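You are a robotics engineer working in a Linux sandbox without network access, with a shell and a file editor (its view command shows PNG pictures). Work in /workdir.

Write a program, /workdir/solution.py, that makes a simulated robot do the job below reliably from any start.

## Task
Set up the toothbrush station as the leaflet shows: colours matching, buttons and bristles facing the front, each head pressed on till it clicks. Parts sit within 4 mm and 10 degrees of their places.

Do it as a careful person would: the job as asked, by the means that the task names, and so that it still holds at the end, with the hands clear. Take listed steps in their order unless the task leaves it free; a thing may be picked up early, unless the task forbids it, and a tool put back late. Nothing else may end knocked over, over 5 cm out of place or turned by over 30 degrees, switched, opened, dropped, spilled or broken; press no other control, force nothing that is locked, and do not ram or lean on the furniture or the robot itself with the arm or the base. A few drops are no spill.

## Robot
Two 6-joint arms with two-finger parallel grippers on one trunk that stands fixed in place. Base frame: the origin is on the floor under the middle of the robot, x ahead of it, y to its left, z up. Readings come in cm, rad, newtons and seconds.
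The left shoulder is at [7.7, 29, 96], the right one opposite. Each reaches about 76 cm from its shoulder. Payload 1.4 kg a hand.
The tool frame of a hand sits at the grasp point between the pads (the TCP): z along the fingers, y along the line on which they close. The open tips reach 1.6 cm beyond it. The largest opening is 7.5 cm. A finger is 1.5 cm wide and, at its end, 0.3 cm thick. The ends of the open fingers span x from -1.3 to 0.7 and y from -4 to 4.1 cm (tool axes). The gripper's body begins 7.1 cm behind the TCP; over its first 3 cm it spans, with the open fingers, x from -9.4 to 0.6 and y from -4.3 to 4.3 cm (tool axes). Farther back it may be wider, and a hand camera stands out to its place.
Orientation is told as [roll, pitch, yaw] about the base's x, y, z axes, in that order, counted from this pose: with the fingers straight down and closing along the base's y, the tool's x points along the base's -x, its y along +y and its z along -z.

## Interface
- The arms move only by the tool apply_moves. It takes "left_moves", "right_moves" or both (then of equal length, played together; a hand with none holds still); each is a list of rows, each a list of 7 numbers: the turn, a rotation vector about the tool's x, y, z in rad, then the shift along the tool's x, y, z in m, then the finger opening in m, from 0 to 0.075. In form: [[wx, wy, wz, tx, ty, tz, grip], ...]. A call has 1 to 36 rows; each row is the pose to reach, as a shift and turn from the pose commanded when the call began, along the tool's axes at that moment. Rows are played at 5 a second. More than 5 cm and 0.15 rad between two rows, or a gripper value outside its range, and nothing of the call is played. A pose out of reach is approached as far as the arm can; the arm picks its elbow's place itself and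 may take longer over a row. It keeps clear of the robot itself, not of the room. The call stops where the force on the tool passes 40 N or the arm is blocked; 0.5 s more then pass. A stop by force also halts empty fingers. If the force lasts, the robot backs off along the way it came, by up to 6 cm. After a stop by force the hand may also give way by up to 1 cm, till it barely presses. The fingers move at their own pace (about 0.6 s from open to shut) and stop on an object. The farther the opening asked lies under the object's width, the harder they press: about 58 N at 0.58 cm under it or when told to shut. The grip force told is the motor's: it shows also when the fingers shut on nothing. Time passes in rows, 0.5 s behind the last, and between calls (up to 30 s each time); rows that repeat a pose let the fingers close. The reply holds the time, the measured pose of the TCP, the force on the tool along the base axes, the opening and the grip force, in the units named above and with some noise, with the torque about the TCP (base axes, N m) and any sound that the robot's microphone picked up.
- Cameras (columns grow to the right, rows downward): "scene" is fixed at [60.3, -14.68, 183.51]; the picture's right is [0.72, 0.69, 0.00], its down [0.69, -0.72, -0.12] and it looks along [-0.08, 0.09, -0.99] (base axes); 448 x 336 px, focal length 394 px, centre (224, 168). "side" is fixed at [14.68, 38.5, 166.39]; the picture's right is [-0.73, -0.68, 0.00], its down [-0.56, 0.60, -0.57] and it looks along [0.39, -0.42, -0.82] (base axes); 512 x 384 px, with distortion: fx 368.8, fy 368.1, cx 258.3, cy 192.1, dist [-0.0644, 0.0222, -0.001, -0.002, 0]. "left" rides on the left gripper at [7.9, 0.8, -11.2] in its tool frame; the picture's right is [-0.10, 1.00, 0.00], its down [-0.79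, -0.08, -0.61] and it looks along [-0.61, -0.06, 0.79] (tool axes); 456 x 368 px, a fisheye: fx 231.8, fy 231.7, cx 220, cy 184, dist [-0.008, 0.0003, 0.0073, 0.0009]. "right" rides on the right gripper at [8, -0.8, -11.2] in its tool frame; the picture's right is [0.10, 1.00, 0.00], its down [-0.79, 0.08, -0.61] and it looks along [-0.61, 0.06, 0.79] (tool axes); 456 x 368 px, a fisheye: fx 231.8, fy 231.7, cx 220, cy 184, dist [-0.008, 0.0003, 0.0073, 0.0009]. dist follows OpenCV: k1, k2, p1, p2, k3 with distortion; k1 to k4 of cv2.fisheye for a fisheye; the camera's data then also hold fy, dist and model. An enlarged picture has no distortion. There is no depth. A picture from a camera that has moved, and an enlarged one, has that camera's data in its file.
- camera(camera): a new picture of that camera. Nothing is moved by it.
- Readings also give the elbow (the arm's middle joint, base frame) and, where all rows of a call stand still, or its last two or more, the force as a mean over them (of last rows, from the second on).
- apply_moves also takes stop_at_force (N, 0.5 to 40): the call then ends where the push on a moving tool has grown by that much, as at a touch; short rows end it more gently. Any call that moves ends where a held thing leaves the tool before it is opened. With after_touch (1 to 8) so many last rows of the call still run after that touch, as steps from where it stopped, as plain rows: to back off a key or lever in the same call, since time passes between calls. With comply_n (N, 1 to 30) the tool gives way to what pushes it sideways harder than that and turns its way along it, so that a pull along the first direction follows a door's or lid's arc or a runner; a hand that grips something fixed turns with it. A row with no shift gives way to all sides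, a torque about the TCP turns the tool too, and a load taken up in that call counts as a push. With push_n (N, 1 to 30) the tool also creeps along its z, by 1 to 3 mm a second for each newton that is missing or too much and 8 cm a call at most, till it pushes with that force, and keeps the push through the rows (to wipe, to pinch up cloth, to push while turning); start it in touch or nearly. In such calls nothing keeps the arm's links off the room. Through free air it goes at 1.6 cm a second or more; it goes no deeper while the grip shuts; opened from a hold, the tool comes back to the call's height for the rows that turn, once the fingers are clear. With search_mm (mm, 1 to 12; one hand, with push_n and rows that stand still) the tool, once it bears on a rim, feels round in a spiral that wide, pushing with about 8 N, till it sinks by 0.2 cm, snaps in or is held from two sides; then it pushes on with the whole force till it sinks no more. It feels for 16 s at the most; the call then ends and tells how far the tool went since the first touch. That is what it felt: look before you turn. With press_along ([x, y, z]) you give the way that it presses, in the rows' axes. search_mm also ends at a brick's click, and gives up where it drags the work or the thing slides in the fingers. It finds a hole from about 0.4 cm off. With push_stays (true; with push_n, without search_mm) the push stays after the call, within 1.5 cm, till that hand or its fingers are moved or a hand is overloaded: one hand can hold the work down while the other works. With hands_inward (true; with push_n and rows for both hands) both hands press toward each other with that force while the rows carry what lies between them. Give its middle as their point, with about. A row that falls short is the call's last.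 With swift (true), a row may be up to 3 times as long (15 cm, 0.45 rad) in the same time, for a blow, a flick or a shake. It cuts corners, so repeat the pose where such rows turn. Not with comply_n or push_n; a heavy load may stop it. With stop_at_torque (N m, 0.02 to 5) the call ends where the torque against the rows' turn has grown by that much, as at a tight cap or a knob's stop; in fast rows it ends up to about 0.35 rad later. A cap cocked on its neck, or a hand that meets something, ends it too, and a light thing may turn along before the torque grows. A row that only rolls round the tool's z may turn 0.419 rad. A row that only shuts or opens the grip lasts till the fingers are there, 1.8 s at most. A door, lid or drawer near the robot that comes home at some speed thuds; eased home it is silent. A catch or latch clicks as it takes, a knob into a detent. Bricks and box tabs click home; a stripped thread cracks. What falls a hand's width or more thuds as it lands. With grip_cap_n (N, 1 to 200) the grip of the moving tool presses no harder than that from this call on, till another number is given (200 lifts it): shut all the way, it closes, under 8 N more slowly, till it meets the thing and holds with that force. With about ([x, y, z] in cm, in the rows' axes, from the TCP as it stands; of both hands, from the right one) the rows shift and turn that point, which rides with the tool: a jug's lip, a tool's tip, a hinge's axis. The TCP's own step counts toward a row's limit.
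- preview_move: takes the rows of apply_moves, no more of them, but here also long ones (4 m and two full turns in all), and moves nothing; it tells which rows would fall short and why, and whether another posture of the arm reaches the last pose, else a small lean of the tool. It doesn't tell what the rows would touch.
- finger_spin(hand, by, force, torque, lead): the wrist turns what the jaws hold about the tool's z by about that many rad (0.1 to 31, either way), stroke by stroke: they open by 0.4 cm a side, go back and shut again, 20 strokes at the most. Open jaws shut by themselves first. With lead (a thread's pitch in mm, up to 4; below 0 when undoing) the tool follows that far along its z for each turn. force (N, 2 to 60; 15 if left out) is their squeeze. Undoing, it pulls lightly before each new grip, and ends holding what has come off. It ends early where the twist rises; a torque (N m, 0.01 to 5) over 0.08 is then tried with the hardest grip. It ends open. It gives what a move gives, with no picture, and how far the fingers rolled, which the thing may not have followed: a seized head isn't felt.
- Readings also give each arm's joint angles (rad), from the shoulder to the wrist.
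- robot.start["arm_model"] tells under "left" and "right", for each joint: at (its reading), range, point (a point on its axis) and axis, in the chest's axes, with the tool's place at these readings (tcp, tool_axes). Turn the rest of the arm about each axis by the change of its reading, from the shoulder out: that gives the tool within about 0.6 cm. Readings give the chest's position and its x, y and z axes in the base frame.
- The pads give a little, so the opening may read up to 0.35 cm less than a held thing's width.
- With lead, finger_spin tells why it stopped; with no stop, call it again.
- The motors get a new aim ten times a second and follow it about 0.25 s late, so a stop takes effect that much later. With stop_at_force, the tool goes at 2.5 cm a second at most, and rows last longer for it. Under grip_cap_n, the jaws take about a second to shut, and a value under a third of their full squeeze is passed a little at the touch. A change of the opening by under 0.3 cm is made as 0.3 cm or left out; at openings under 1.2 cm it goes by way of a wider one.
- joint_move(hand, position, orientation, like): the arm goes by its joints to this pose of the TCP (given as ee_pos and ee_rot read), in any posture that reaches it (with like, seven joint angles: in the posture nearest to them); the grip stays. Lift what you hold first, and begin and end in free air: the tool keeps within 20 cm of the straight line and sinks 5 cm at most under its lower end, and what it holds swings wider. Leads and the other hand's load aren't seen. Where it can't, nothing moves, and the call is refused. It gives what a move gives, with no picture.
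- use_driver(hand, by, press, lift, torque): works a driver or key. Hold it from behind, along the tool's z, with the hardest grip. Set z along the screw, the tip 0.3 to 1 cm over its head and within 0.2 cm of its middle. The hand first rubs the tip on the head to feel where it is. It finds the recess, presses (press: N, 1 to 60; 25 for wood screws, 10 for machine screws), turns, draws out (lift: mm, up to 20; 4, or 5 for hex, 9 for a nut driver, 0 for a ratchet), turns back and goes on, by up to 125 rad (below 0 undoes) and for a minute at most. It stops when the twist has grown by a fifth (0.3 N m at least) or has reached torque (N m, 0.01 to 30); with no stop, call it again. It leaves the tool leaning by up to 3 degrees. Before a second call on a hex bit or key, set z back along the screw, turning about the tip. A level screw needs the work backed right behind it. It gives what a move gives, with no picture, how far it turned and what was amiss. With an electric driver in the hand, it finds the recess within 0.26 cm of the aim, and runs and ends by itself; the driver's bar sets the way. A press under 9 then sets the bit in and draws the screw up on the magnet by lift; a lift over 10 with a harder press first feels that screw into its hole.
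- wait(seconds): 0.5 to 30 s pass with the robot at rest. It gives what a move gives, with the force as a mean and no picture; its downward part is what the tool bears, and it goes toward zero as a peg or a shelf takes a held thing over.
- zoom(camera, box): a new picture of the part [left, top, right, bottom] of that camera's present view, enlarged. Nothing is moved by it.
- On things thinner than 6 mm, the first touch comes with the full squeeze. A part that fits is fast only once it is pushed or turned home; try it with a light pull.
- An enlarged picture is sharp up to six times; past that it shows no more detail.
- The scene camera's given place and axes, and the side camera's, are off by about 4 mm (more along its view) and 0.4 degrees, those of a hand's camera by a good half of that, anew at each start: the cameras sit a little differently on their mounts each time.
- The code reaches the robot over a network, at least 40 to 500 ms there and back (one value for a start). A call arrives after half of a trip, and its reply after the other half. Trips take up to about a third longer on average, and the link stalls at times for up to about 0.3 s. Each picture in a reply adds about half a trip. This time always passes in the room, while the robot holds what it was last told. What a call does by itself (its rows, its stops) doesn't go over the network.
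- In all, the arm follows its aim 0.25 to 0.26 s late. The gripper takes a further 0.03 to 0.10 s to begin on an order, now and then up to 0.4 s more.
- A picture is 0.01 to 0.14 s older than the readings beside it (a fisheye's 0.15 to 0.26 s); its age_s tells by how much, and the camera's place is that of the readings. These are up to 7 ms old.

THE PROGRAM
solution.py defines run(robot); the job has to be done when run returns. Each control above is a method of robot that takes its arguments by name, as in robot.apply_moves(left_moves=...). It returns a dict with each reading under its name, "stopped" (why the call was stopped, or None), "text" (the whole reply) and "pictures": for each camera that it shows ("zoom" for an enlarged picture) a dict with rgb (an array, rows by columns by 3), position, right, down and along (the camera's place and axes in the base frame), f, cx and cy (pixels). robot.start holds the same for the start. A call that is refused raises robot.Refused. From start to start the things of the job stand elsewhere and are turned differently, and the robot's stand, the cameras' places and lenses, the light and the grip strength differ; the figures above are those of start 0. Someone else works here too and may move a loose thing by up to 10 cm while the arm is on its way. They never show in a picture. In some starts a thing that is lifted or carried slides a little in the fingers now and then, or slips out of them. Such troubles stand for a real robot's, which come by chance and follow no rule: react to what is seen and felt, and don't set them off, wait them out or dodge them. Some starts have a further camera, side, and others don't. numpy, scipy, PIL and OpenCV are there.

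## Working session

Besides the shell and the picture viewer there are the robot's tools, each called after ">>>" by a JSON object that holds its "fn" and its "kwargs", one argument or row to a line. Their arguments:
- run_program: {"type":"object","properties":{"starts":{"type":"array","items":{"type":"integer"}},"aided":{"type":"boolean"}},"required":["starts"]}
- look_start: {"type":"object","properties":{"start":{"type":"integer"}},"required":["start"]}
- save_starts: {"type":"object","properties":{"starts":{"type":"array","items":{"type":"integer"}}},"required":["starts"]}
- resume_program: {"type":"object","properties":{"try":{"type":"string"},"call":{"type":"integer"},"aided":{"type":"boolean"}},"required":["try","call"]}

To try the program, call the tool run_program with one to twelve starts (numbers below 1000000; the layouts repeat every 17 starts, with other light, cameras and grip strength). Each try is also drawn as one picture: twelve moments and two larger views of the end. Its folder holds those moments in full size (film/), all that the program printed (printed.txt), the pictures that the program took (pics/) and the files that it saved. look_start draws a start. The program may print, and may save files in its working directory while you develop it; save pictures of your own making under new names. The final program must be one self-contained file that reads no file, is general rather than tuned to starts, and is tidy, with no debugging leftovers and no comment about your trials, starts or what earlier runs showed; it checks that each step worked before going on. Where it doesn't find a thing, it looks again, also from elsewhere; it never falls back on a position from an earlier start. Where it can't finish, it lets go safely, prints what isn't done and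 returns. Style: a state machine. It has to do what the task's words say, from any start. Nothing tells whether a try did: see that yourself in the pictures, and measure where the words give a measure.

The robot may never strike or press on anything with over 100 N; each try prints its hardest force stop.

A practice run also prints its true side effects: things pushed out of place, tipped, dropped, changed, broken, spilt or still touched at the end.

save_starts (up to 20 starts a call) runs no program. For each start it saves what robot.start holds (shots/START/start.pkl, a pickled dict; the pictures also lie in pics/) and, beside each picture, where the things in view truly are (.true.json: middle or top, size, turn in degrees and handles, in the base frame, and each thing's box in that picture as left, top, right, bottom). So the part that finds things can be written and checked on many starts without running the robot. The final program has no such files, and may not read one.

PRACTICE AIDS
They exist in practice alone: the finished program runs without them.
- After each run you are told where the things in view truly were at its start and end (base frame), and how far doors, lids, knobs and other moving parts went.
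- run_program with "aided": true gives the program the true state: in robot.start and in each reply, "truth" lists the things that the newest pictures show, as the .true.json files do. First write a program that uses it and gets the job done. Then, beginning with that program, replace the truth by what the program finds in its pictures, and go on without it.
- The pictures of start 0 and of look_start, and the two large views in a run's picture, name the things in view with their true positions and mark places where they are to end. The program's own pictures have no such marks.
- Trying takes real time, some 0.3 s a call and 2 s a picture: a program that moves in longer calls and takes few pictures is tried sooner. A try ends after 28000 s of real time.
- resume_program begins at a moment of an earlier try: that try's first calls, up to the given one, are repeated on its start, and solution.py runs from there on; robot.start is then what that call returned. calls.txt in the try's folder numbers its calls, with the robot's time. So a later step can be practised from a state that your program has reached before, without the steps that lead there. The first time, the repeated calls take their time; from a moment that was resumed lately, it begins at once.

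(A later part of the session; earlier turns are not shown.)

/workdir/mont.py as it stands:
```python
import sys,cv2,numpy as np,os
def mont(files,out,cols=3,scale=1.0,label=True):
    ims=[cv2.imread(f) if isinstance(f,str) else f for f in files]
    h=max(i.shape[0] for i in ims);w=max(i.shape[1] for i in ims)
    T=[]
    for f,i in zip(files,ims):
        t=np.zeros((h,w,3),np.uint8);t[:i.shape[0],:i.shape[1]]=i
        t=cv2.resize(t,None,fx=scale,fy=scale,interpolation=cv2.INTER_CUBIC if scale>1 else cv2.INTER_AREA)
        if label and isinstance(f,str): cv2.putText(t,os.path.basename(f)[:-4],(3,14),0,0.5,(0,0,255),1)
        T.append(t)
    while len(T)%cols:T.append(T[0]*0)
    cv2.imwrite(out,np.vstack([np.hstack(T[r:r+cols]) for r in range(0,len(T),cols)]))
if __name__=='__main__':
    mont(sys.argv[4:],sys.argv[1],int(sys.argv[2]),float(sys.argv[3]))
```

```bash
cd /workdir; d=$(ls -d runs/* | tail -1); cat $d/printed.txt; ls $d/pics/*.png | xargs -n1 basename | tr '\n' ' '
```

```text
left cmd [42.  4. 95.] err [-1.11  0.94  0.34] [-0.9 -2.  -0.4] F [-2.4, 1.6, -1.3] t 1.7 [] 0.8 None
t: 1.7
left_ee_pos: [40.89, 4.94, 95.34]
left_ee_rot: [-0.016, -0.035, -0.007]
left_force: [-2.4, 1.6, -1.3]
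left_torque: [-0.08, -0.06, -0.01]
left_opening: 7.49
left_grasp_force: 0.1
left_joint angles: [0.571, 0.803, 0.0, 0.799, 1.499, 1.576, 0.564]
left_elbow: [23.7, 18.69, 114.29]
left hand out of reach, approached as far as the arm can: row 5 (row 5: joint 4 at its end (1 is at the shoulder); short by 2.1 cm and 0.0 rad)
right_ee_pos: [26.19, -45.94, 97.83]
right_ee_rot: [-0.003, 0.008, -0.009]
right_force: [0.6, -0.1, -0.6]
right_torque: [-0.01, -0.03, 0.03]
right_opening: 7.49
right_grasp_force: 0.0
right_joint angles: [-0.572, 0.084, 0.0, 1.745, 1.316, 1.58, -0.564]
right_elbow: [9.6, -32.3, 122.31]
left joints allow a turn about the tool's z of: [0.175, -1.396]
chest position: [-0.0, 0.02, 95.98]
chest axes: [[1.0, 0.0, 0.0], [0.0, 1.0, 0.0], [0.0, 0.0, 1.0]]
['stopped', 'text', 't', 'left_ee_pos', 'left_ee_rot', 'left_force', 'left_torque', 'left_opening', 'left_grasp_force', 'left_joint angles', 'left_elbow', 'left hand out of reach, approached as far as the arm can', 'right_ee_pos', 'right_ee_rot', 'right_force', 'right_torque', 'right_opening', 'right_grasp_force', 'right_joint angles', 'right_elbow', "left joints allow a turn about the tool's z of", 'chest position', 'chest axes', 'pictures']
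left cmd [42.  4. 88.] err [-1.96  1.52  0.39] [ 0.6  0.4 -0.2] F [-0.3, -0.8, -0.3] t 3.1 [] 0.6 None
left cmd [42.1  4.1 88. ] err [-1.66  1.26  0.3 ] [ 0.2 -0.3 -0.1] F [-2.9, 0.7, 0.2] t 4.0 [] 0.4 None
left cmd [42.2  4.2 88. ] err [-1.65  1.18  0.34] [ 0.1 -0.4  0. ] F [-2.4, 1.4, -0.6] t 5.0 [] 0.4 None
left cmd [42.3  4.3 88. ] err [-1.68  1.21  0.37] [ 0.1 -0.4  0.2] F [-1.3, 1.1, -1.5] t 6.0 [] 0.7 None
left cmd [42.5  4.5 88. ] err [-1.61  1.12  0.38] [ 0.  -0.6  0.4] F [-2.9, 0.9, -0.4] t 7.0 [] 0.4 None
left cmd [42.7  4.7 88. ] err [-1.69  1.13  0.39] [ 0.  -0.6  0.5] F [-1.5, 1.0, -1.2] t 8.0 [] 0.4 None
left cmd [43.  5. 88.] err [-1.54  1.15  0.47] [-0.2 -0.9  0.6] F [-2.4, 3.0, -0.2] t 9.0 [] 0.4 None
left cmd [42.9  4.9 88. ] err [-1.51  1.2   0.37] [-0.1 -0.8  0.5] F [0.4, -0.2, 0.8] t 10.0 [] 0.4 None
left cmd [42.7  4.7 88. ] err [-1.55  1.31  0.27] [ 0.  -0.5  0.3] F [1.6, -1.6, 0.3] t 11.0 [] 0.4 None
left cmd [42.5  4.5 88. ] err [-1.5   1.3   0.26] [ 0.1 -0.5  0. ] F [-0.3, 0.4, 0.4] t 12.1 [] 0.7 None
left cmd [42.2  4.2 88. ] err [-1.56  1.37  0.14] [ 0.2 -0.2 -0.3] F [2.9, -1.1, -0.1] t 13.0 [] 0.4 None
left cmd [42.  4. 88.] err [-1.61  1.42  0.08] [ 0.4 -0.  -0.3] F [3.0, -2.3, 0.1] t 14.0 [] 0.4 None
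every row is in reach
left hand would fall short: row 1 (row 1: joint 4 at its end (1 is at the shoulder); short by 44.4 cm and 0.0 rad; no clear posture reaches the last pose from here)
taken
2.03 times; it has an f, cx and cy of its own
{'position': array([32.42,  6.1 , 99.34]), 'right': array([0.1011, 0.9949, 0.0068]), 'down': array([ 0.7872, -0.0841,  0.6109]), 'along': array([ 0.6083, -0.0564, -0.7917]), 'f': 469.8, 'cx': 227.8, 'cy': 237.8, 'age_s': 0.187}
2.48 times; it has an f, cx and cy of its own
{'position': array([32.42,  6.1 , 99.34]), 'right': array([0.1011, 0.9949, 0.0068]), 'down': array([ 0.7872, -0.0841,  0.6109]), 'along': array([ 0.6083, -0.0564, -0.7917]), 'f': 574.6, 'cx': -265.3, 'cy': 384.5, 'age_s': 0.206}
left cmd [42.  4. 95.] err [-1.2   1.11  0.23] [-0.8 -1.9 -0.3] F [-2.2, 2.1, -1.0] t 17.2 [] 0.6 None
right cmd [ 42. -20.  95.] err [-0.09 -0.17 -0.16] [-1.1  0.4 -1.2] F [-2.0, -0.4, -0.5] t 21.0 [] 2.1 None
t: 23.2
left_ee_pos: [40.75, 5.15, 95.32]
left_ee_rot: [-0.012, -0.028, -0.005]
left_force: [-1.7, 2.0, -0.7]
left_mean force: [-2.24, 1.59, -1.06]
left_torque: [-0.02, -0.05, -0.06]
left_opening: 7.49
left_grasp_force: 0.0
left_joint angles: [0.567, 0.798, 0.0, 0.812, 1.499, 1.576, 0.562]
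left_elbow: [23.59, 18.79, 114.4]
right_ee_pos: [41.88, -20.0, 94.9]
right_ee_rot: [0.002, -0.86, 1.564]
right_force: [-2.0, 0.4, -0.8]
right_mean force: [-1.98, 0.48, -0.64]
right_torque: [-0.04, -0.03, -0.01]
right_opening: 7.49
right_grasp_force: 0.1
right_joint angles: [0.007, 0.342, 0.0, 1.642, 1.14, 0.71, -1.548]
right_elbow: [16.9, -29.89, 120.91]
chest position: [-0.0, 0.02, 95.98]
chest axes: [[1.0, 0.0, 0.0], [0.0, 1.0, 0.0], [0.0, 0.0, 1.0]]
t: 24.9
left_ee_pos: [41.28, 10.2, 94.45]
left_ee_rot: [0.012, -0.656, -0.009]
left_force: [1.1, -1.5, 0.3]
left_torque: [-0.01, 0.05, 0.01]
left_opening: 7.49
left_grasp_force: 0.0
left_joint angles: [0.607, 0.164, 0.0, 1.864, 0.553, 1.932, 0.499]
left_elbow: [11.21, 26.44, 121.99]
right_ee_pos: [41.89, -20.01, 94.9]
right_ee_rot: [0.002, -0.86, 1.562]
right_force: [-1.8, 0.2, 0.0]
right_torque: [0.01, 0.0, 0.01]
right_opening: 7.49
right_grasp_force: 0.1
right_joint angles: [0.007, 0.344, 0.0, 1.642, 1.141, 0.71, -1.55]
right_elbow: [16.9, -29.89, 120.91]
chest position: [-0.0, 0.02, 95.98]
chest axes: [[1.0, 0.0, 0.0], [0.0, 1.0, 0.0], [0.0, 0.0, 1.0]]
000_left.png 000_right.png 000_scene.png 000_side.png 018_left.png 019_zoom.png 020_zoom.png 024_right.png 025_zoom.png 029_right.png 
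```

```bash
cd /workdir; P=runs/004_start9/pics; python3 mont.py tmp/a.png 3 1.1 $P/018_left.png $P/019_zoom.png $P/020_zoom.png $P/024_right.png $P/025_zoom.png $P/029_right.png; cat $P/019_zoom.json; python3 -c "
import cv2;print(cv2.imread('$P/019_zoom.png').shape)"; ls runs/004_start9/film
```

```text
{"position": [32.42, 6.1, 99.34], "right": [0.1011, 0.9949, 0.0068], "down": [0.7872, -0.0841, 0.6109], "along": [0.6083, -0.0564, -0.7917], "f": 469.8, "cx": 227.8, "cy": 237.8, "age_s": 0.187}(456, 456, 3)
00_0s.png
01_0s.png
02_5s.png
03_5s.png
04_11s.png
05_11s.png
06_17s.png
07_17s.png
08_23s.png
09_23s.png
10_25s.png
11_25s.png
```

View /workdir/tmp/a.png

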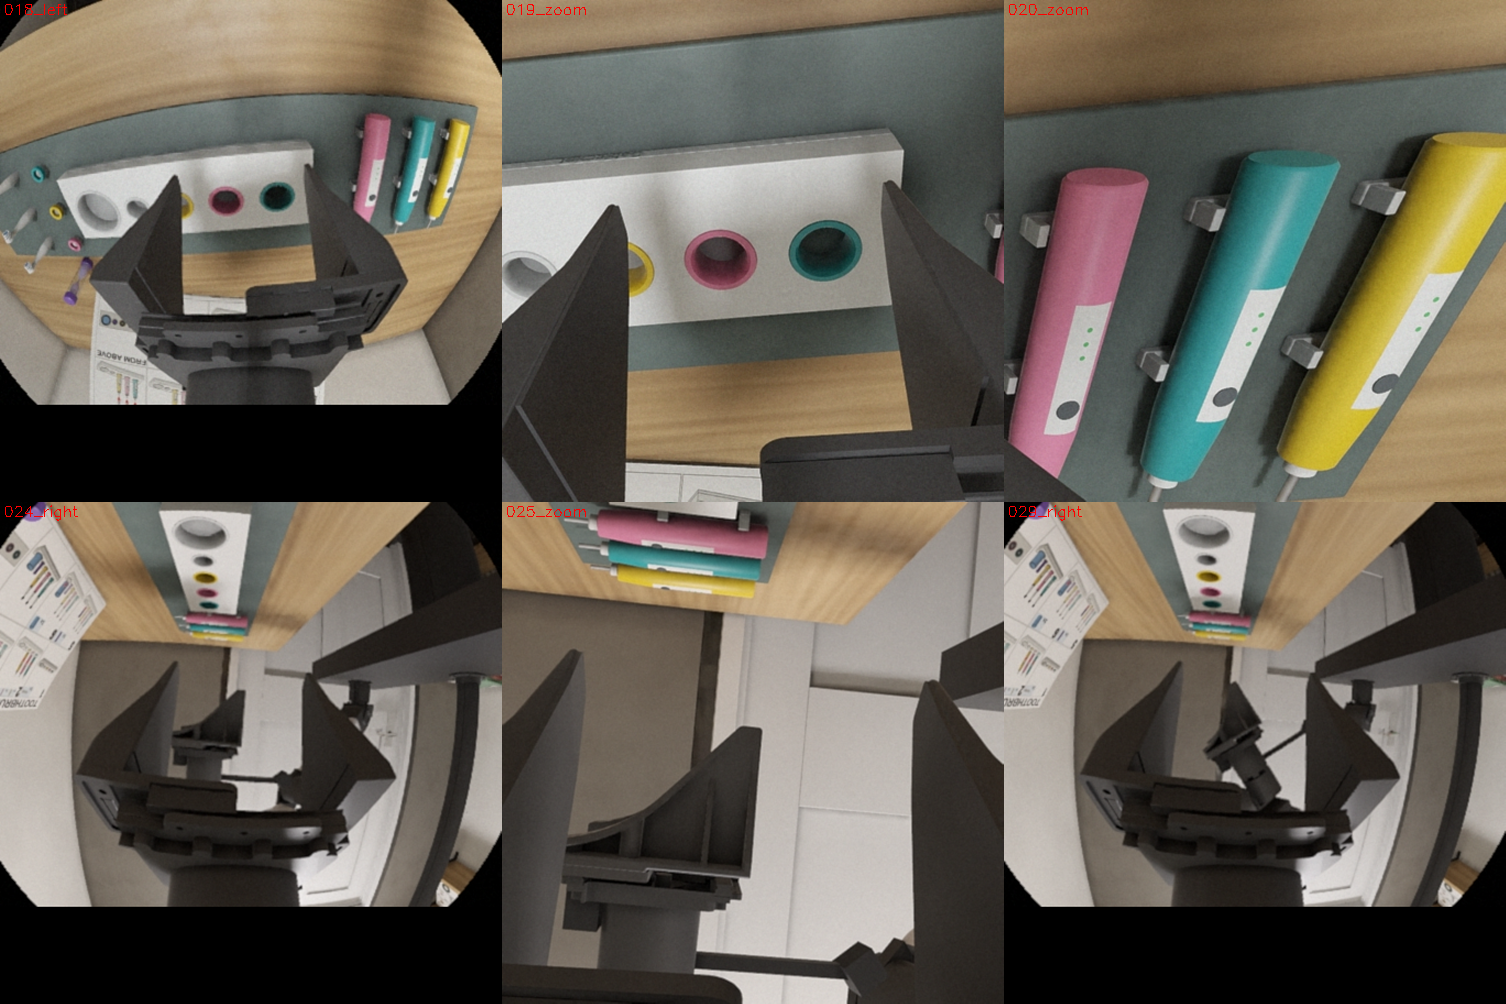

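View /workdir/runs/004_start9/film.png

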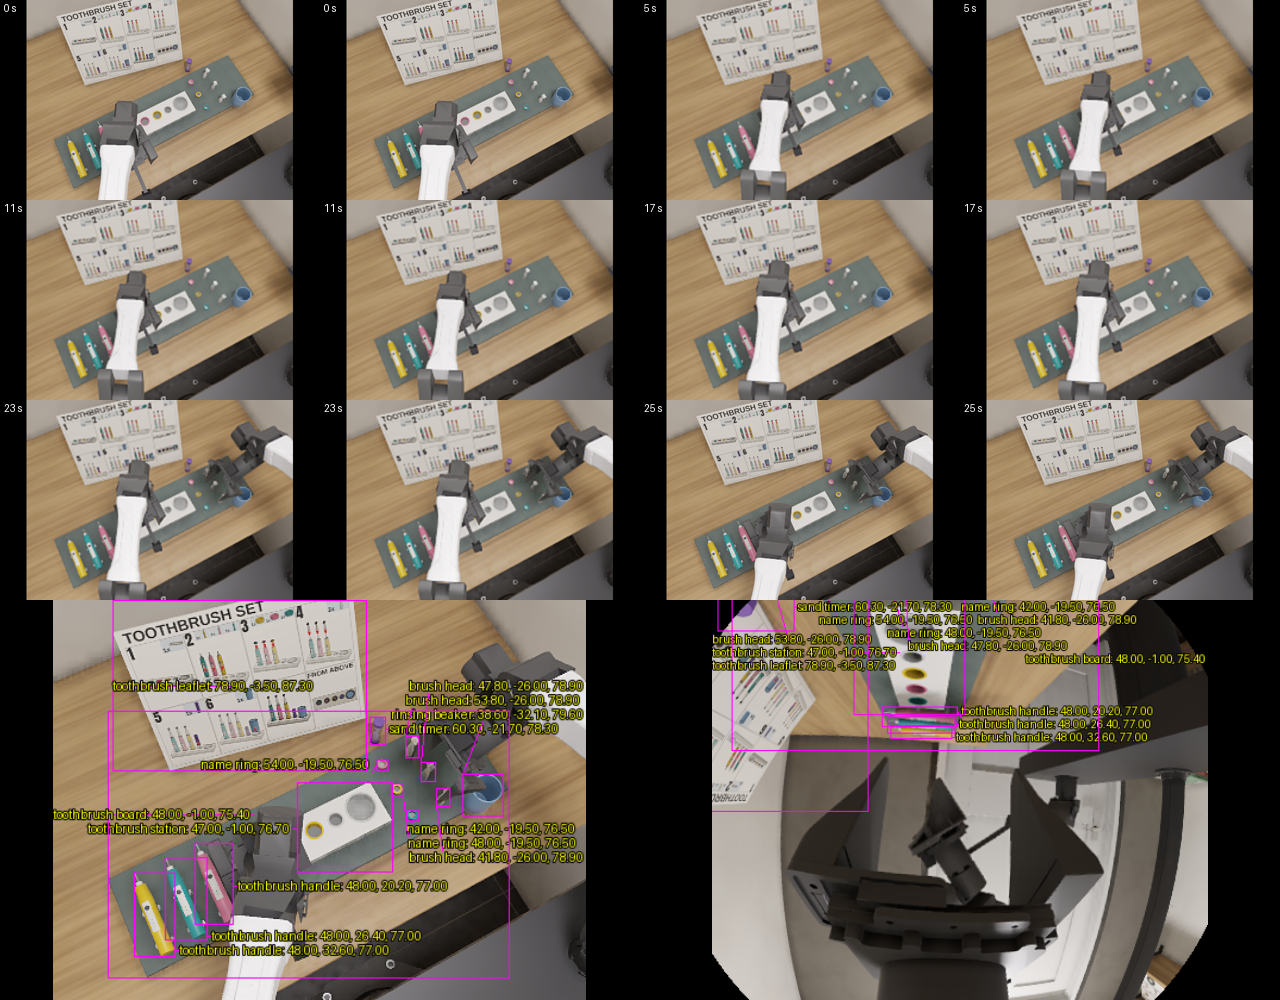

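```bash
cd /workdir; cat > kin.py <<'E'
import numpy as np, pickle
from scipy.spatial.transform import Rotation as Rot
R0=np.diag([-1.,1,-1])
def rv(w):
    w=np.asarray(w,float); a=np.linalg.norm(w)
    if a<1e-12: return np.eye(3)
    k=w/a; K=np.array([[0,-k[2],k[1]],[k[2],0,-k[0]],[-k[1],k[0],0]])
    return np.eye(3)+np.sin(a)*K+(1-np.cos(a))*K@K
def lg(R): return Rot.from_matrix(R).as_rotvec()
def ori(pitch,yaw=0,roll=0): return rv([0,0,np.radians(yaw)])@rv([0,-np.radians(pitch),0])@R0@rv([0,0,np.radians(roll)])
class Kin:
    def __init__(s,start,h):
        m=start['arm_model'][h]; J=[0,1,3,4,5,6]
        c=np.array(start['chest position'])
        s.q0=np.array(m['at'])[J]; s.lim=np.array(m['range'])[J]
        s.pt=np.array(m['point'])[J]+c; s.ax=np.array(m['axis'])[J]; s.ax/=np.linalg.norm(s.ax,axis=1)[:,None]
        s.p=np.array(m['tcp'])+c; s.R=Rot.from_matrix(np.array(m['tool_axes']).T).as_matrix()
    def fk(s,q,full=False):
        R=np.eye(3);t=np.zeros(3);P=[];A=[]
        for i in range(6):
            P.append(R@s.pt[i]+t);A.append(R@s.ax[i])
            Q=rv(s.ax[i]*(q[i]-s.q0[i])); t=t+R@(s.pt[i]-Q@s.pt[i]); R=R@Q
        p=R@s.p+t
        return (p,R@s.R,np.array(P),np.array(A)) if full else (p,R@s.R)
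    def ik(s,p,R,q=None):
        q=s.q0.copy() if q is None else q.copy()
        for it in range(80):
            p1,R1,P,A=s.fk(q,True)
            e=np.r_[p-p1,20*lg(R@R1.T)]
            if np.linalg.norm(e)<1e-3:break
            J=np.vstack([np.cross(A,p1-P).T,20*A.T])
            d=np.linalg.solve(J.T@J+0.5*np.eye(6),J.T@e); d*=min(1,0.4/np.abs(d).max()); q=q+d
        margin=np.minimum(q-s.lim[:,0],s.lim[:,1]-q)
        return q,(margin.min() if np.linalg.norm(e)<0.05 else -9),margin.argmin()
E
python3 -c "
from kin import *
np.set_printoptions(precision=2,suppress=True,linewidth=200)
s=pickle.load(open('shots/9/start.pkl','rb'))
K={h:Kin(s,h) for h in ('left','right')}
for h,q in (('left',[0.607, 0.164, 1.864, 0.553, 1.932, 0.499]),('right',[0.007, 0.344,  1.642, 1.141, 0.71, -1.55]),('left',[0.567, 0.798, 0.812, 1.499, 1.576, 0.562])):
    p,R=K[h].fk(np.array(q)); print(p,Rot.from_matrix(R@R0.T).as_euler('xyz'))
print(K['left'].fk(np.array([0,0,np.pi/2,np.pi/2,np.pi/2,0]),True))
def row(h,name,pts,pitches,yaw=0):
    print(name)
    for p in pts:
        print('  ',p,' '.join('%d:%5.2f(%d)'%(a,*K[h].ik(np.array(p,float),ori(a,yaw))[1:]) for a in pitches))
row('left','handle grasp',[(x,y,z) for x,y in [(43,30),(43,47),(48,20),(53,35),(53,47),(58,20),(58,32)] for z in (77,85)],[0,-10,-20,-30,-40])
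row('left','handle place',[(x,y,z) for x,y in [(42.5,24),(42.5,9),(47.5,-1),(57.5,-1)] for z in (85,92)],[50,60,70,80,90])
row('right','head place',[(x,y,z) for x,y in [(42.5,24),(42.5,9),(52.5,24),(47.5,-1),(57.5,9)] for z in (92,100)],[0,20,30,40,50,60,75,90])
row('right','head pick',[(x,y,z) for x,y in [(37,-11),(37,-16),(42,-26),(52,-26),(64,-26),(59,-11)] for z in (77,81)],[0,20,30,40,50,60,75,90])
"
```

```text
[41.3  10.25 94.46] [ 0.01 -0.66 -0.01]
[ 41.89 -19.99  94.86] [ 0.   -0.86  1.56]
[40.79  5.18 95.3 ] [-0.01 -0.03 -0.  ]
(array([ 28.1 ,  30.01, 104.35]), array([[-1.,  0., -0.],
       [ 0.,  1., -0.],
       [ 0., -0., -1.]]), array([[  6.  ,  30.02,  91.89],
       [  8.  ,  30.02,  95.98],
       [  8.  ,  30.02, 122.38],
       [ 32.5 ,  30.01, 128.38],
       [ 36.46,  30.02, 120.98],
       [ 32.5 ,  30.02, 117.45]]), array([[ 0.,  0., -1.],
       [ 0.,  1.,  0.],
       [ 0.,  1., -0.],
       [ 0.,  1., -0.],
       [ 1., -0., -0.],
       [ 0.,  0.,  1.]]))
handle grasp
   (43, 30, 77) 0: 0.79(3) -10: 0.52(3) -20: 0.23(3) -30:-0.13(3) -40:-9.00(3)
   (43, 30, 85) 0: 0.54(3) -10: 0.28(3) -20: 0.01(3) -30:-0.37(3) -40:-9.00(3)
   (43, 47, 77) 0: 0.69(3) -10: 0.41(3) -20: 0.07(3) -30:-9.00(3) -40:-9.00(3)
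   (43, 47, 85) 0: 0.45(3) -10: 0.17(3) -20:-0.20(3) -30:-9.00(3) -40:-9.00(3)
   (48, 20, 77) 0: 0.59(3) -10: 0.24(3) -20:-9.00(3) -30:-9.00(3) -40:-9.00(3)
   (48, 20, 85) 0: 0.35(3) -10:-0.03(3) -20:-9.00(3) -30:-9.00(3) -40:-9.00(3)
   (53, 35, 77) 0: 0.37(3) -10:-9.00(3) -20:-9.00(3) -30:-9.00(3) -40:-9.00(3)
   (53, 35, 85) 0: 0.06(3) -10:-9.00(3) -20:-9.00(3) -30:-9.00(3) -40:-9.00(3)
   (53, 47, 77) 0:-9.00(3) -10:-9.00(3) -20:-9.00(3) -30:-9.00(3) -40:-9.00(3)
   (53, 47, 85) 0:-9.00(3) -10:-9.00(3) -20:-9.00(3) -30:-9.00(3) -40:-9.00(3)
   (58, 20, 77) 0:-9.00(3) -10:-9.00(3) -20:-9.00(3) -30:-9.00(3) -40:-9.00(3)
   (58, 20, 85) 0:-9.00(3) -10:-9.00(3) -20:-9.00(3) -30:-9.00(3) -40:-9.00(3)
   (58, 32, 77) 0:-9.00(3) -10:-9.00(3) -20:-9.00(3) -30:-9.00(3) -40:-9.00(3)
   (58, 32, 85) 0:-9.00(3) -10:-9.00(3) -20:-9.00(3) -30:-9.00(3) -40:-9.00(3)
handle place
   (42.5, 24, 85) 50: 0.52(2) 60: 0.36(2) 70: 0.23(2) 80:-0.13(3) 90:-0.63(3)
   (42.5, 24, 92) 50: 0.67(2) 60: 0.49(2) 70: 0.32(2) 80: 0.19(2) 90:-0.12(3)
   (42.5, 9, 85) 50: 0.83(2) 60: 0.68(2) 70: 0.56(2) 80: 0.23(3) 90:-0.24(3)
   (42.5, 9, 92) 50: 0.96(2) 60: 0.79(2) 70: 0.63(2) 80: 0.51(2) 90: 0.08(3)
   (47.5, -1, 85) 50: 0.97(4) 60: 0.85(4) 70: 0.75(4) 80: 0.56(3) 90: 0.13(3)
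   (47.5, -1, 92) 50: 0.97(4) 60: 0.85(4) 70: 0.75(4) 80: 0.68(4) 90: 0.34(3)
   (57.5, -1, 85) 50: 1.06(4) 60: 0.97(4) 70: 0.89(4) 80: 0.71(3) 90: 0.35(3)
   (57.5, -1, 92) 50: 1.02(2) 60: 0.97(4) 70: 0.89(4) 80: 0.84(4) 90: 0.52(3)
head place
   (42.5, 24, 92) 0:-9.00(3) 20:-9.00(2) 30:-9.00(2) 40:-9.00(2) 50:-9.00(2) 60:-9.00(2) 75: 0.42(4) 90: 0.32(4)
   (42.5, 24, 100) 0:-9.00(3) 20:-9.00(3) 30:-9.00(2) 40:-9.00(2) 50:-9.00(2) 60:-9.00(2) 75:-9.00(2) 90: 0.32(4)
   (42.5, 9, 92) 0:-9.00(3) 20:-9.00(2) 30: 0.42(3) 40: 0.71(3) 50: 0.85(4) 60: 0.71(4) 75: 0.53(4) 90: 0.44(4)
   (42.5, 9, 100) 0:-9.00(3) 20:-9.00(3) 30:-9.00(3) 40: 0.33(3) 50: 0.67(3) 60: 0.71(4) 75: 0.53(4) 90: 0.44(4)
   (52.5, 24, 92) 0:-9.00(3) 20:-9.00(3) 30:-9.00(2) 40:-9.00(2) 50:-9.00(2) 60:-9.00(2) 75:-9.00(2) 90:-9.00(2)
   (52.5, 24, 100) 0:-9.00(3) 20:-9.00(3) 30:-9.00(3) 40:-9.00(2) 50:-9.00(2) 60:-9.00(2) 75:-9.00(2) 90:-9.00(4)
   (47.5, -1, 92) 0:-9.00(3) 20: 0.36(3) 30: 0.67(3) 40: 0.96(3) 50: 0.99(4) 60: 0.88(4) 75: 0.74(4) 90: 0.30(3)
   (47.5, -1, 100) 0:-9.00(3) 20:-9.00(3) 30: 0.31(3) 40: 0.64(3) 50: 0.94(3) 60: 0.88(4) 75: 0.74(4) 90: 0.60(3)
   (57.5, 9, 92) 0:-9.00(3) 20:-9.00(2) 30:-9.00(2) 40:-9.00(2) 50:-9.00(2) 60: 0.81(2) 75: 0.75(4) 90: 0.69(4)
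   (57.5, 9, 100) 0:-9.00(3) 20:-9.00(3) 30:-9.00(2) 40:-9.00(2) 50:-9.00(2) 60:-9.00(2) 75: 0.75(4) 90: 0.69(4)
head pick
   (37, -11, 77) 0: 0.82(3) 20: 0.98(2) 30: 0.81(2) 40: 0.66(2) 50: 0.53(2) 60: 0.43(2) 75:-0.04(3) 90:-0.71(3)
   (37, -11, 81) 0: 0.70(3) 20: 1.02(2) 30: 0.85(2) 40: 0.69(2) 50: 0.55(2) 60: 0.43(2) 75: 0.15(3) 90:-0.62(3)
   (37, -16, 77) 0: 0.88(3) 20: 0.85(2) 30: 0.68(2) 40: 0.52(2) 50: 0.39(2) 60: 0.29(2) 75:-0.30(3) 90:-0.92(3)
   (37, -16, 81) 0: 0.75(3) 20: 0.90(2) 30: 0.72(2) 40: 0.56(2) 50: 0.41(2) 60: 0.28(2) 75:-0.08(3) 90:-0.84(3)
   (42, -26, 77) 0: 0.81(3) 20: 0.94(2) 30: 0.74(2) 40: 0.57(2) 50: 0.41(2) 60: 0.30(2) 75:-0.39(3) 90:-0.94(3)
   (42, -26, 81) 0: 0.69(3) 20: 0.99(2) 30: 0.79(2) 40: 0.60(2) 50: 0.43(2) 60: 0.29(2) 75:-0.19(3) 90:-0.86(3)
   (52, -26, 77) 0: 0.44(3) 20: 1.12(3) 30: 1.23(2) 40: 1.02(2) 50: 0.85(2) 60: 0.61(3) 75: 0.06(3) 90:-0.44(3)
   (52, -26, 81) 0: 0.32(3) 20: 1.00(3) 30: 1.26(2) 40: 1.05(2) 50: 0.86(2) 60: 0.71(2) 75: 0.20(3) 90:-0.35(3)
   (64, -26, 77) 0:-9.00(3) 20:-9.00(2) 30: 0.93(1) 40: 1.07(1) 50: 1.13(1) 60: 0.96(3) 75: 0.47(3) 90: 0.03(3)
   (64, -26, 81) 0:-9.00(3) 20:-9.00(2) 30: 0.89(2) 40: 1.15(1) 50: 1.23(1) 60: 1.07(3) 75: 0.56(3) 90: 0.10(3)
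   (59, -11, 77) 0:-9.00(2) 20: 0.58(2) 30: 1.00(1) 40: 1.12(1) 50: 1.17(1) 60: 0.99(3) 75: 0.48(3) 90: 0.01(3)
   (59, -11, 81) 0:-9.00(2) 20: 0.44(2) 30: 0.95(3) 40: 1.19(1) 50: 1.22(4) 60: 1.09(3) 75: 0.57(3) 90: 0.08(3)
```

```bash
cd /workdir
cat > mkexp.py <<'E'
import sys
open('solution.py','w').write(''.join(open(f).read().replace('from kin import *','')+'\n' for f in sys.argv[1:]))
E
cat > e_cal.py <<'E'
def pose(r,h): return np.array(r[h+'_ee_pos']), Rot.from_euler('xyz',r[h+'_ee_rot']).as_matrix()@R0
def joints(r,h): return np.array(r[h+'_joint angles'])[[0,1,3,4,5,6]]
def run(robot):
    H=('left','right'); K={h:Kin(robot.start,h) for h in H}
    cmd={h:pose(robot.start,h) for h in H}; Q={h:joints(robot.start,h) for h in H}
    st=[t for t in robot.start['truth'] if 'station' in t['name']]
    bd=[t for t in robot.start['truth'] if t['name']=='brush head']
    C=np.array(st[0]['centre']); C[2]=78.3
    log=[]
    def goq(h,q,g=0.075):
        p0,Rr=cmd[h]
        n=2
        while True:
            P=[K[h].fk(Q[h]+(q-Q[h])*k/n) for k in range(1,n+1)]
            A=[cmd[h]]+P
            if all(np.linalg.norm(a[0]-b[0])<4 and np.linalg.norm(lg(a[1].T@b[1]))<0.13 for a,b in zip(A,A[1:])) or n>33: break
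            n+=1
        rows=[list(lg(Rr.T@R))+list(Rr.T@(p-p0)/100)+[g] for p,R in P]; rows+=[rows[-1]]*2
        r=robot.apply_moves(**{h+'_moves':rows}); cmd[h]=P[-1]; Q[h]=q
        p,R=pose(r,h); print(h,np.round(P[-1][0],1),np.round(p-P[-1][0],2),np.round(np.degrees(joints(r,h)-q),2),r[h+'_force'],r['stopped'],[k for k in r if 'reach' in k or 'clear' in k])
        return r
    rng=np.random.default_rng(1)
    park={'left':K['left'].ik(np.array([25,45,102.]),ori(20,30))[0],'right':K['right'].ik(np.array([25,-45,102.]),ori(20,-30))[0]}
    for h in H: goq(h,park[h])
    for h in H:
        n=0
        while n<22:
            p=C+[rng.uniform(-22,0),rng.uniform(-20,20),rng.uniform(13,26)]
            R=ori(rng.uniform(-5,60),rng.uniform(-70,70),rng.uniform(-35,35))
            c=p+R@[7.9,0,-11.2]; d=R.T@(C-c); d/=np.linalg.norm(d)
            if c[2]<91 or not(-0.38<d[0]<-0.15 and abs(d[1])<0.2) or np.linalg.norm(C-c)>42: continue
            q,m,_=K[h].ik(p,R,park[h])
            if m<0.15: continue
            if min(K[h].fk(Q[h]+(q-Q[h])*k/8)[0][2] for k in range(9))<90: continue
            r=goq(h,q); n+=1
            z=robot.zoom(camera=h,box=[100,20,340,200])
            r.pop('truth',None)
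            log.append(dict(h=h,r=r,qc=q,pic=z['pictures']['zoom']))
        goq(h,park[h])
    s=dict(robot.start)
    pickle.dump((s,log),open('cal.pkl','wb'))
E
python3 mkexp.py kin.py e_cal.py
```

```text
(no output)
```

>>> {"fn": "run_program", "kwargs": {
  "starts": [9,0,13],
  "aided": true
}}

```text
start 9: the program ran to its end; ended at 149 s after 92 calls; force stops 0; side effects: none; picture: runs/005_start9/film.png
truly, at the start (base frame, cm): toothbrush handle middle [48.0, 26.4, 77.0], turned -90.0 degrees; name ring middle [42.0, -19.5, 76.5], turned -90.0 degrees; toothbrush handle middle [48.0, 20.2, 77.0], turned -90.0 degrees; name ring middle [54.0, -19.5, 76.5], turned -90.0 degrees; toothbrush handle middle [48.0, 32.6, 77.0], turned -90.0 degrees; name ring middle [48.0, -19.5, 76.5], turned -90.0 degrees; sand timer middle [60.3, -21.7, 78.3], turned -4.0 degrees; rinsing beaker middle [38.6, -32.1, 79.6], turned 14.0 degrees; brush head middle [53.8, -26.0, 78.9], turned -80.0 degrees; brush head middle [47.8, -26.0, 78.9], turned -98.0 degrees; brush head middle [41.8, -26.0, 78.9], turned -86.0 degrees; toothbrush station middle [47.0, -1.0, 76.7], turned -90.0 degrees; toothbrush board middle [48.0, -1.0, 75.4], turned -90.0 degrees
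truly, at the end (base frame, cm): toothbrush handle middle [48.0, 26.4, 77.0], turned -90.0 degrees; name ring middle [42.0, -19.5, 76.5], turned -90.0 degrees; toothbrush handle middle [48.0, 20.2, 77.0], turned -90.0 degrees; name ring middle [54.0, -19.5, 76.5], turned -90.0 degrees; toothbrush handle middle [48.0, 32.6, 77.0], turned -90.0 degrees; name ring middle [48.0, -19.5, 76.5], turned -90.0 degrees; sand timer middle [60.3, -21.7, 78.3], turned -4.0 degrees; rinsing beaker middle [38.6, -32.1, 79.6], turned 14.0 degrees; brush head middle [53.8, -26.0, 78.9], turned -80.0 degrees; brush head middle [47.8, -26.0, 78.9], turned -98.0 degrees; brush head middle [41.8, -26.0, 78.9], turned -86.0 degrees; bathroom door middle [0.0, 66.9, 99.9], turned to 0.0 degrees (shut 0.0, open 100.0)
truly, parts that move: bathroom door turns from 0 (shut) to 100 (open) degrees: 0 at the start, 0 to 0 on the way, 0 at the end
  1.02] [0.2, 0.2, 0.6] None []
right [28.8  1.5 99.2] [-0.37 -0.15 -0.13] [ 0.17 -0.17  0.37  0.32 -0.38 -0.08] [-1.3, -1.8, -1.4] None []
right [40.1 -2.2 96.1] [0.16 0.07 0.1 ] [ 0.07 -0.23  0.14 -0.58  0.28  0.44] [-1.6, -2.3, -0.7] None []
right [39.8 -5.8 93.4] [-0.13 -0.33 -0.26] [-0.04  0.22 -0.11  0.77  0.26 -0.67] [1.8, 1.1, -0.7] None []
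right [38.8 -1.  94. ] [-0.13  0.22  0.05] [ 0.18 -0.59  1.04 -1.23 -0.44 -0.4 ] [-2.5, -1.5, 0.0] None []
right [ 31.9 -13.   97.4] [-0.06 -0.04 -0.23] [ 0.26  0.43 -0.05  0.26  0.7   0.69] [1.6, 0.6, 0.4] None []
right [36.9 -9.1 92.9] [-0.32 -0.09 -0.17] [ 0.04  0.03 -0.11  0.98 -0.67 -0.24] [-1.3, -0.7, 0.5] None []
right [44.7 -9.3 92.3] [ 0.04 -0.01 -0.02] [ 0.31 -0.35  0.68 -1.19  0.97  0.71] [-1.3, -1.2, -0.8] None []
right [36.  -5.5 93.8] [-0.17 -0.09 -0.29] [-0.11  0.36 -0.12  0.53 -0.39 -0.59] [2.0, 0.9, 0.8] None []
right [39.3 -0.5 96. ] [0.17 0.25 0.11] [-0.07  0.06 -0.11 -0.56 -0.41  0.34] [-2.9, -2.1, -0.5] None []
right [ 31.5 -13.4  96.8] [-0.14 -0.02 -0.19] [ 0.07  0.56 -0.26  0.47 -0.24 -0.39] [1.3, 0.9, 0.3] None []
right [31.6 -2.3 97. ] [-0.37 -0.1  -0.11] [ 0.17 -0.29  0.37  0.39 -0.4   0.41] [-0.3, -0.9, -0.1] None []
right [35.5 -9.4 96.8] [-0.04 -0.08 -0.1 ] [ 0.14  0.62 -0.78  1.18  0.63  0.52] [1.3, 1.5, 0.4] None []
right [ 43.8 -10.   97.3] [ 0.26 -0.08  0.08] [-0.15 -0.33  0.48 -0.99  0.4   0.23] [-2.4, -0.7, -0.9] None []
right [ 41.4 -10.   98.2] [-0.01  0.18 -0.13] [ 0.17  0.06  0.22 -0.49 -0.36 -0.49] [-1.0, -0.6, -0.1] None []
right [ 33.9 -17.6  93.3] [-0.13 -0.12 -0.16] [ 0.29 -0.13 -0.21  0.94  1.13  0.33] [1.2, -0.4, -0.2] None []
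right [29.8  2.3 93.8] [-0.17  0.23 -0.  ] [ 0.22 -0.1   0.11 -0.44 -0.55 -0.39] [-0.4, -1.9, -0.2] None []
right [38.7  1.8 94.9] [0.08 0.11 0.08] [ 0.14 -0.4   0.44 -0.69  0.36  0.55] [-1.7, -3.0, -1.0] None []
right [ 42.6 -12.9 101.1] [-0.19 -0.15 -0.21] [ 0.11 -0.03  0.33  0.17  0.54  0.63] [2.1, 0.8, 1.1] None []
right [35.3 -8.4 98.4] [-0.28 -0.09 -0.27] [ 0.12 -0.07  0.56  0.08 -0.42 -0.46] [1.3, 1.4, 0.6] None []
right [33.7  9.4 94.5] [-0.19  0.07  0.04] [ 0.06 -0.5   0.66 -0.8  -0.82 -0.75] [-0.3, -3.5, -0.8] None []
right [42.1 -1.3 93. ] [ 0.14 -0.04 -0.04] [-0.03 -0.53  1.12 -1.21  0.59  0.61] [-3.5, -1.3, -0.8] None []
right [ 37.5  -8.  102.1] [-0.08 -0.17 -0.08] [ 0.17  0.19 -0.28  0.63  0.7   0.53] [1.3, 0.2, 0.8] None []
right [ 25. -45. 102.] [ 0.03 -0.15 -0.09] [ 0.    0.03  0.25 -0.47  0.52  0.58] [0.8, -0.4, 0.6] None []

start 0: the program ran to its end; ended at 134 s after 92 calls; force stops 0; side effects: none; picture: runs/005_start0/film.png
truly, at the start (base frame, cm): toothbrush handle middle [53.0, 26.4, 77.0], turned -90.0 degrees; name ring middle [47.0, -19.5, 76.5], turned -90.0 degrees; toothbrush handle middle [53.0, 20.2, 77.0], turned -90.0 degrees; name ring middle [59.0, -19.5, 76.5], turned -90.0 degrees; toothbrush handle middle [53.0, 32.6, 77.0], turned -90.0 degrees; name ring middle [53.0, -19.5, 76.5], turned -90.0 degrees; sand timer middle [64.8, -32.9, 78.3], turned -176.0 degrees; rinsing beaker middle [49.3, -31.9, 79.6], turned -19.0 degrees; brush head middle [58.8, -26.0, 78.9], turned -80.0 degrees; brush head middle [52.8, -26.0, 78.9], turned -98.0 degrees; brush head middle [46.8, -26.0, 78.9], turned -86.0 degrees; toothbrush station middle [52.0, -1.0, 76.7], turned -90.0 degrees; toothbrush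 board middle [53.0, -1.0, 75.4], turned -90.0 degrees
truly, at the end (base frame, cm): toothbrush handle middle [53.0, 26.4, 77.0], turned -90.0 degrees; name ring middle [47.0, -19.5, 76.5], turned -90.0 degrees; toothbrush handle middle [53.0, 20.2, 77.0], turned -90.0 degrees; name ring middle [59.0, -19.5, 76.5], turned -90.0 degrees; toothbrush handle middle [53.0, 32.6, 77.0], turned -90.0 degrees; name ring middle [53.0, -19.5, 76.5], turned -90.0 degrees; sand timer middle [64.8, -32.9, 78.3], turned -176.0 degrees; rinsing beaker middle [49.3, -31.9, 79.6], turned -19.0 degrees; brush head middle [58.8, -26.0, 78.9], turned -80.0 degrees; brush head middle [52.8, -26.0, 78.9], turned -98.0 degrees; brush head middle [46.8, -26.0, 78.9], turned -86.0 degrees; bathroom door middle [5.0, 66.9, 99.9], turned to 0.0 degrees (shut 0.0, open 100.0)
truly, parts that move: bathroom door turns from 0 (shut) to 100 (open) degrees: 0 at the start, 0 to 0 on the way, 0 at the end
   0.62  0.53] [0.3, -0.2, 0.9] None []
right [44.8 -5.8 93.4] [-0.27 -0.3  -0.09] [ 0.03 -0.39  0.53  0.42  0.41 -0.3 ] [-0.7, -0.7, -1.5] None []
right [43.8 -1.  94. ] [0.01 0.21 0.02] [-0.03 -0.35  0.5  -0.89 -0.69 -0.8 ] [-2.3, -3.0, -0.7] None []
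right [ 36.9 -13.   97.4] [-0.2  -0.25 -0.24] [0.02 0.06 0.12 0.56 0.73 0.49] [1.2, 0.9, 0.4] None []
right [41.9 -9.1 92.9] [-0.39  0.06 -0.18] [ 0.1  -0.21  0.4   0.31 -0.64  0.43] [-1.7, -0.4, 0.5] None []
right [49.7 -9.3 92.3] [ 0.23 -0.12  0.06] [-0.03 -0.03  0.07 -0.53  0.7   0.55] [-2.4, -0.6, -0.1] None []
right [41.  -5.5 93.8] [-0.26 -0.14 -0.36] [-0.05  0.37 -0.01  0.7  -0.39 -0.85] [1.9, 0.7, -0.1] None []
right [44.3 -0.5 96. ] [0.03 0.18 0.03] [-0.18 -0.34  0.75 -1.02 -0.61  0.66] [-1.6, -1.6, -1.0] None []
right [ 36.5 -13.4  96.8] [-0.3  -0.   -0.22] [ 0.2   0.15  0.21  0.36 -0.17 -0.48] [0.5, 0.4, 0.5] None []
right [36.6 -2.3 97. ] [-0.37 -0.09 -0.16] [ 0.01 -0.14  0.34  0.5  -0.51  0.63] [-1.6, -1.0, -0.3] None []
right [40.5 -9.4 96.8] [-0.17 -0.28 -0.28] [-0.02  0.39 -0.25  1.03  0.64  0.53] [2.2, 1.4, 0.6] None []
right [ 48.8 -10.   97.3] [0.18 0.2  0.08] [ 0.08 -0.14  0.29 -0.76  0.1   0.8 ] [-3.3, -1.4, -1.4] None []
right [ 46.4 -10.   98.2] [ 0.19  0.18 -0.19] [ 0.04  0.33  0.04 -0.71 -0.39 -0.78] [3.0, 1.0, 1.6] None []
right [ 38.9 -17.6  93.3] [-0.17 -0.11 -0.38] [0.08 0.06 0.38 0.1  0.9  0.7 ] [1.5, -0.2, 0.1] None []
right [34.8  2.3 93.8] [-0.08  0.22 -0.03] [ 0.05 -0.15  0.44 -0.81 -0.57 -0.61] [-0.1, -2.1, -1.2] None []
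right [ 47.6 -12.9 101.1] [ 0.12 -0.09  0.06] [ 0.05 -0.45  0.57 -0.89  0.68  0.88] [-2.0, 0.0, -1.9] None []
right [40.3 -8.4 98.4] [-0.32 -0.09 -0.32] [ 0.13  0.04  0.55  0.35 -0.34 -0.51] [0.2, 0.7, 0.1] None []
right [38.7  9.4 94.5] [-0.13  0.12  0.06] [ 0.03 -0.35  0.37 -0.53 -0.67 -0.71] [-1.1, -2.2, -0.6] None []
right [47.1 -1.3 93. ] [ 0.17 -0.    0.14] [ 0.   -0.7   0.99 -0.92  0.47  0.56] [-3.7, -1.6, -1.0] None []
right [ 42.5  -8.  102.1] [-0.18 -0.17 -0.28] [ 0.06 -0.13  0.68  0.1   0.52  0.49] [0.0, -0.4, -2.1] None []
right [47.3 -4.5 94.6] [-0.5  -0.14  0.04] [ 0.05 -0.66  0.96  0.31 -0.37 -0.39] [-1.9, -1.3, -0.1] None []
right [46.8 -1.2 91.8] [-0.15  0.17  0.15] [ 0.12 -1.02  1.63 -1.37 -0.42 -0.52] [-0.7, -1.0, 0.2] None []
right [ 37.2 -11.8  94.9] [-0.15 -0.17 -0.32] [ 0.22  0.33 -0.11  0.81  0.89  0.61] [1.0, 1.2, -0.4] None []
right [ 25. -45. 102.] [ 0.1  -0.13 -0.12] [ 0.07 -0.03  0.34 -0.67  0.39  0.65] [1.2, 0.7, -1.1] None []

start 13: the program ran to its end; ended at 139 s after 92 calls; force stops 0; side effects: none; picture: runs/005_start13/film.png
truly, at the start (base frame, cm): toothbrush handle middle [43.0, 36.4, 77.0], turned -90.0 degrees; name ring middle [37.0, -9.5, 76.5], turned -90.0 degrees; toothbrush handle middle [43.0, 30.2, 77.0], turned -90.0 degrees; name ring middle [49.0, -9.5, 76.5], turned -90.0 degrees; toothbrush handle middle [43.0, 42.6, 77.0], turned -90.0 degrees; name ring middle [43.0, -9.5, 76.5], turned -90.0 degrees; sand timer middle [45.1, -25.7, 79.5], turned -46.0 degrees; rinsing beaker middle [34.0, -22.2, 79.6], turned -36.0 degrees; brush head middle [48.8, -16.0, 78.9], turned -80.0 degrees; brush head middle [42.8, -16.0, 78.9], turned -98.0 degrees; brush head middle [36.8, -16.0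, 78.9], turned -86.0 degrees; toothbrush station middle [42.0, 9.0, 76.7], turned -90.0 degrees; toothbrush board middle [43.0, 9.0, 75.4], turned -90.0 degrees; toothbrush leaflet middle [67.1, 20.6, 87.3], turned -95.0 degrees
truly, at the end (base frame, cm): toothbrush handle middle [43.0, 36.4, 77.0], turned -90.0 degrees; name ring middle [37.0, -9.5, 76.5], turned -90.0 degrees; toothbrush handle middle [43.0, 30.2, 77.0], turned -90.0 degrees; name ring middle [49.0, -9.5, 76.5], turned -90.0 degrees; toothbrush handle middle [43.0, 42.6, 77.0], turned -90.0 degrees; name ring middle [43.0, -9.5, 76.5], turned -90.0 degrees; sand timer middle [45.1, -25.7, 79.5], turned -46.0 degrees; rinsing beaker middle [34.0, -22.2, 79.6], turned -36.0 degrees; brush head middle [48.8, -16.0, 78.9], turned -80.0 degrees; brush head middle [42.8, -16.0, 78.9], turned -98.0 degrees; brush head middle [36.8, -16.0, 78.9], turned -86.0 degrees; bathroom door middle [-5.0, 76.9, 99.9], turned to 0.0 degrees (shut 0.0, open 100.0)
truly, parts that move: bathroom door turns from 0 (shut) to 100 (open) degrees: 0 at the start, 0 to 0 on the way, 0 at the end
 93.5] [-12.94   5.16   1.25] [14.68 -9.42  5.79  5.01 -9.46  6.25] [1.3, 0.6, 0.6] None []
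right [26.5  7.8 99. ] [-14.91   1.05   4.77] [ 15.6  -10.89   4.48   3.02 -11.7    0.5 ] [0.1, -3.4, -2.0] None []
right [21.8  7.5 99.8] [-11.7    0.12   4.28] [  9.44   4.3  -19.98  23.87 -19.2  -13.09] [3.1, 0.8, 2.7] None ['right hand out of reach, approached as far as the arm can']
right [29.4  5.9 94.5] [-13.29   3.26   2.89] [ 13.96   1.49 -13.02  19.24 -15.5   -7.97] [-0.1, 0.7, 0.8] None []
right [23.8 11.5 99.2] [-12.62   0.64   2.41] [ 11.99   3.34 -12.82  11.64 -12.59 -25.86] [-0.4, -3.7, -1.7] None ['right hand out of reach, approached as far as the arm can']
right [34.8  4.2 93.4] [-11.41   6.96   0.5 ] [ 14.71  17.02 -29.76  30.32 -11.56 -18.2 ] [-0.5, -0.6, -1.1] None []
right [26.9 -3.  97.4] [-4.75  4.91  2.86] [  7.36  24.29 -36.66  37.14 -15.69 -26.27] [1.5, 1.4, 0.5] None []
right [31.9  0.9 92.9] [-9.14  5.97  1.72] [ 10.48   4.83 -14.67  17.07 -18.35 -21.51] [0.1, -1.5, 0.3] None []
right [39.7  0.7 92.3] [-10.4   10.48  -0.04] [ 15.59  19.82 -35.47  39.92 -10.5  -19.48] [-1.7, -2.2, -0.1] None []
right [31.   4.5 93.8] [-10.91   4.89   1.23] [ 10.37  10.43 -21.58  26.23 -19.06 -19.64] [0.4, 0.0, -0.3] None []
right [34.3  9.5 96. ] [-14.28   6.23   0.1 ] [ 16.24  15.27 -28.26  21.96  -9.88 -13.79] [-1.2, -3.3, -1.7] None ['right hand out of reach, approached as far as the arm can']
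right [26.5 -3.4 96.8] [-5.95  3.64  2.12] [  7.31  11.2  -18.37  17.27 -13.67 -22.92] [2.0, 1.6, 1.6] None []
right [26.6  7.7 97. ] [-12.19   1.83   1.58] [ 11.85   0.46  -6.8   11.71 -15.94 -15.77] [-0.8, -1.6, -0.2] None []
right [30.5  0.6 96.8] [-8.6   5.12  1.06] [  9.26   8.36 -15.77  17.89 -16.94 -16.06] [0.6, 2.5, 0.0] None []
right [38.8  0.  97.3] [-9.54  9.99 -0.08] [ 15.7   19.05 -32.    23.66  -8.28 -14.92] [-1.1, -3.0, -1.4] None []
right [36.4 -0.  98.2] [-9.1   8.86  0.08] [ 15.14  20.27 -32.91  22.89  -7.8  -17.18] [-1.1, -1.8, -2.1] None []
right [28.9 -7.6 93.3] [-4.31  5.18  1.91] [  6.33  17.38 -25.66  29.72 -17.98 -20.76] [0.7, 1.0, 1.6] None []
right [24.8 12.3 93.8] [-14.62  -0.05   1.73] [ 14.35  -8.31   6.18  -0.6  -12.32 -19.93] [0.4, -2.6, -0.9] None []
right [ 37.6  -2.9 101.1] [-10.1   10.25  -0.89] [ 18.45  20.03 -30.44  22.69  -2.29   1.33] [-1.3, -0.8, 0.6] None ['right hand out of reach, approached as far as the arm can']
right [ 25. -45. 102.] [4.93 9.37 6.23] [ 33.24  10.57 -23.53  19.71  14.83  10.1 ] [1.1, 0.9, 1.0] None []
```

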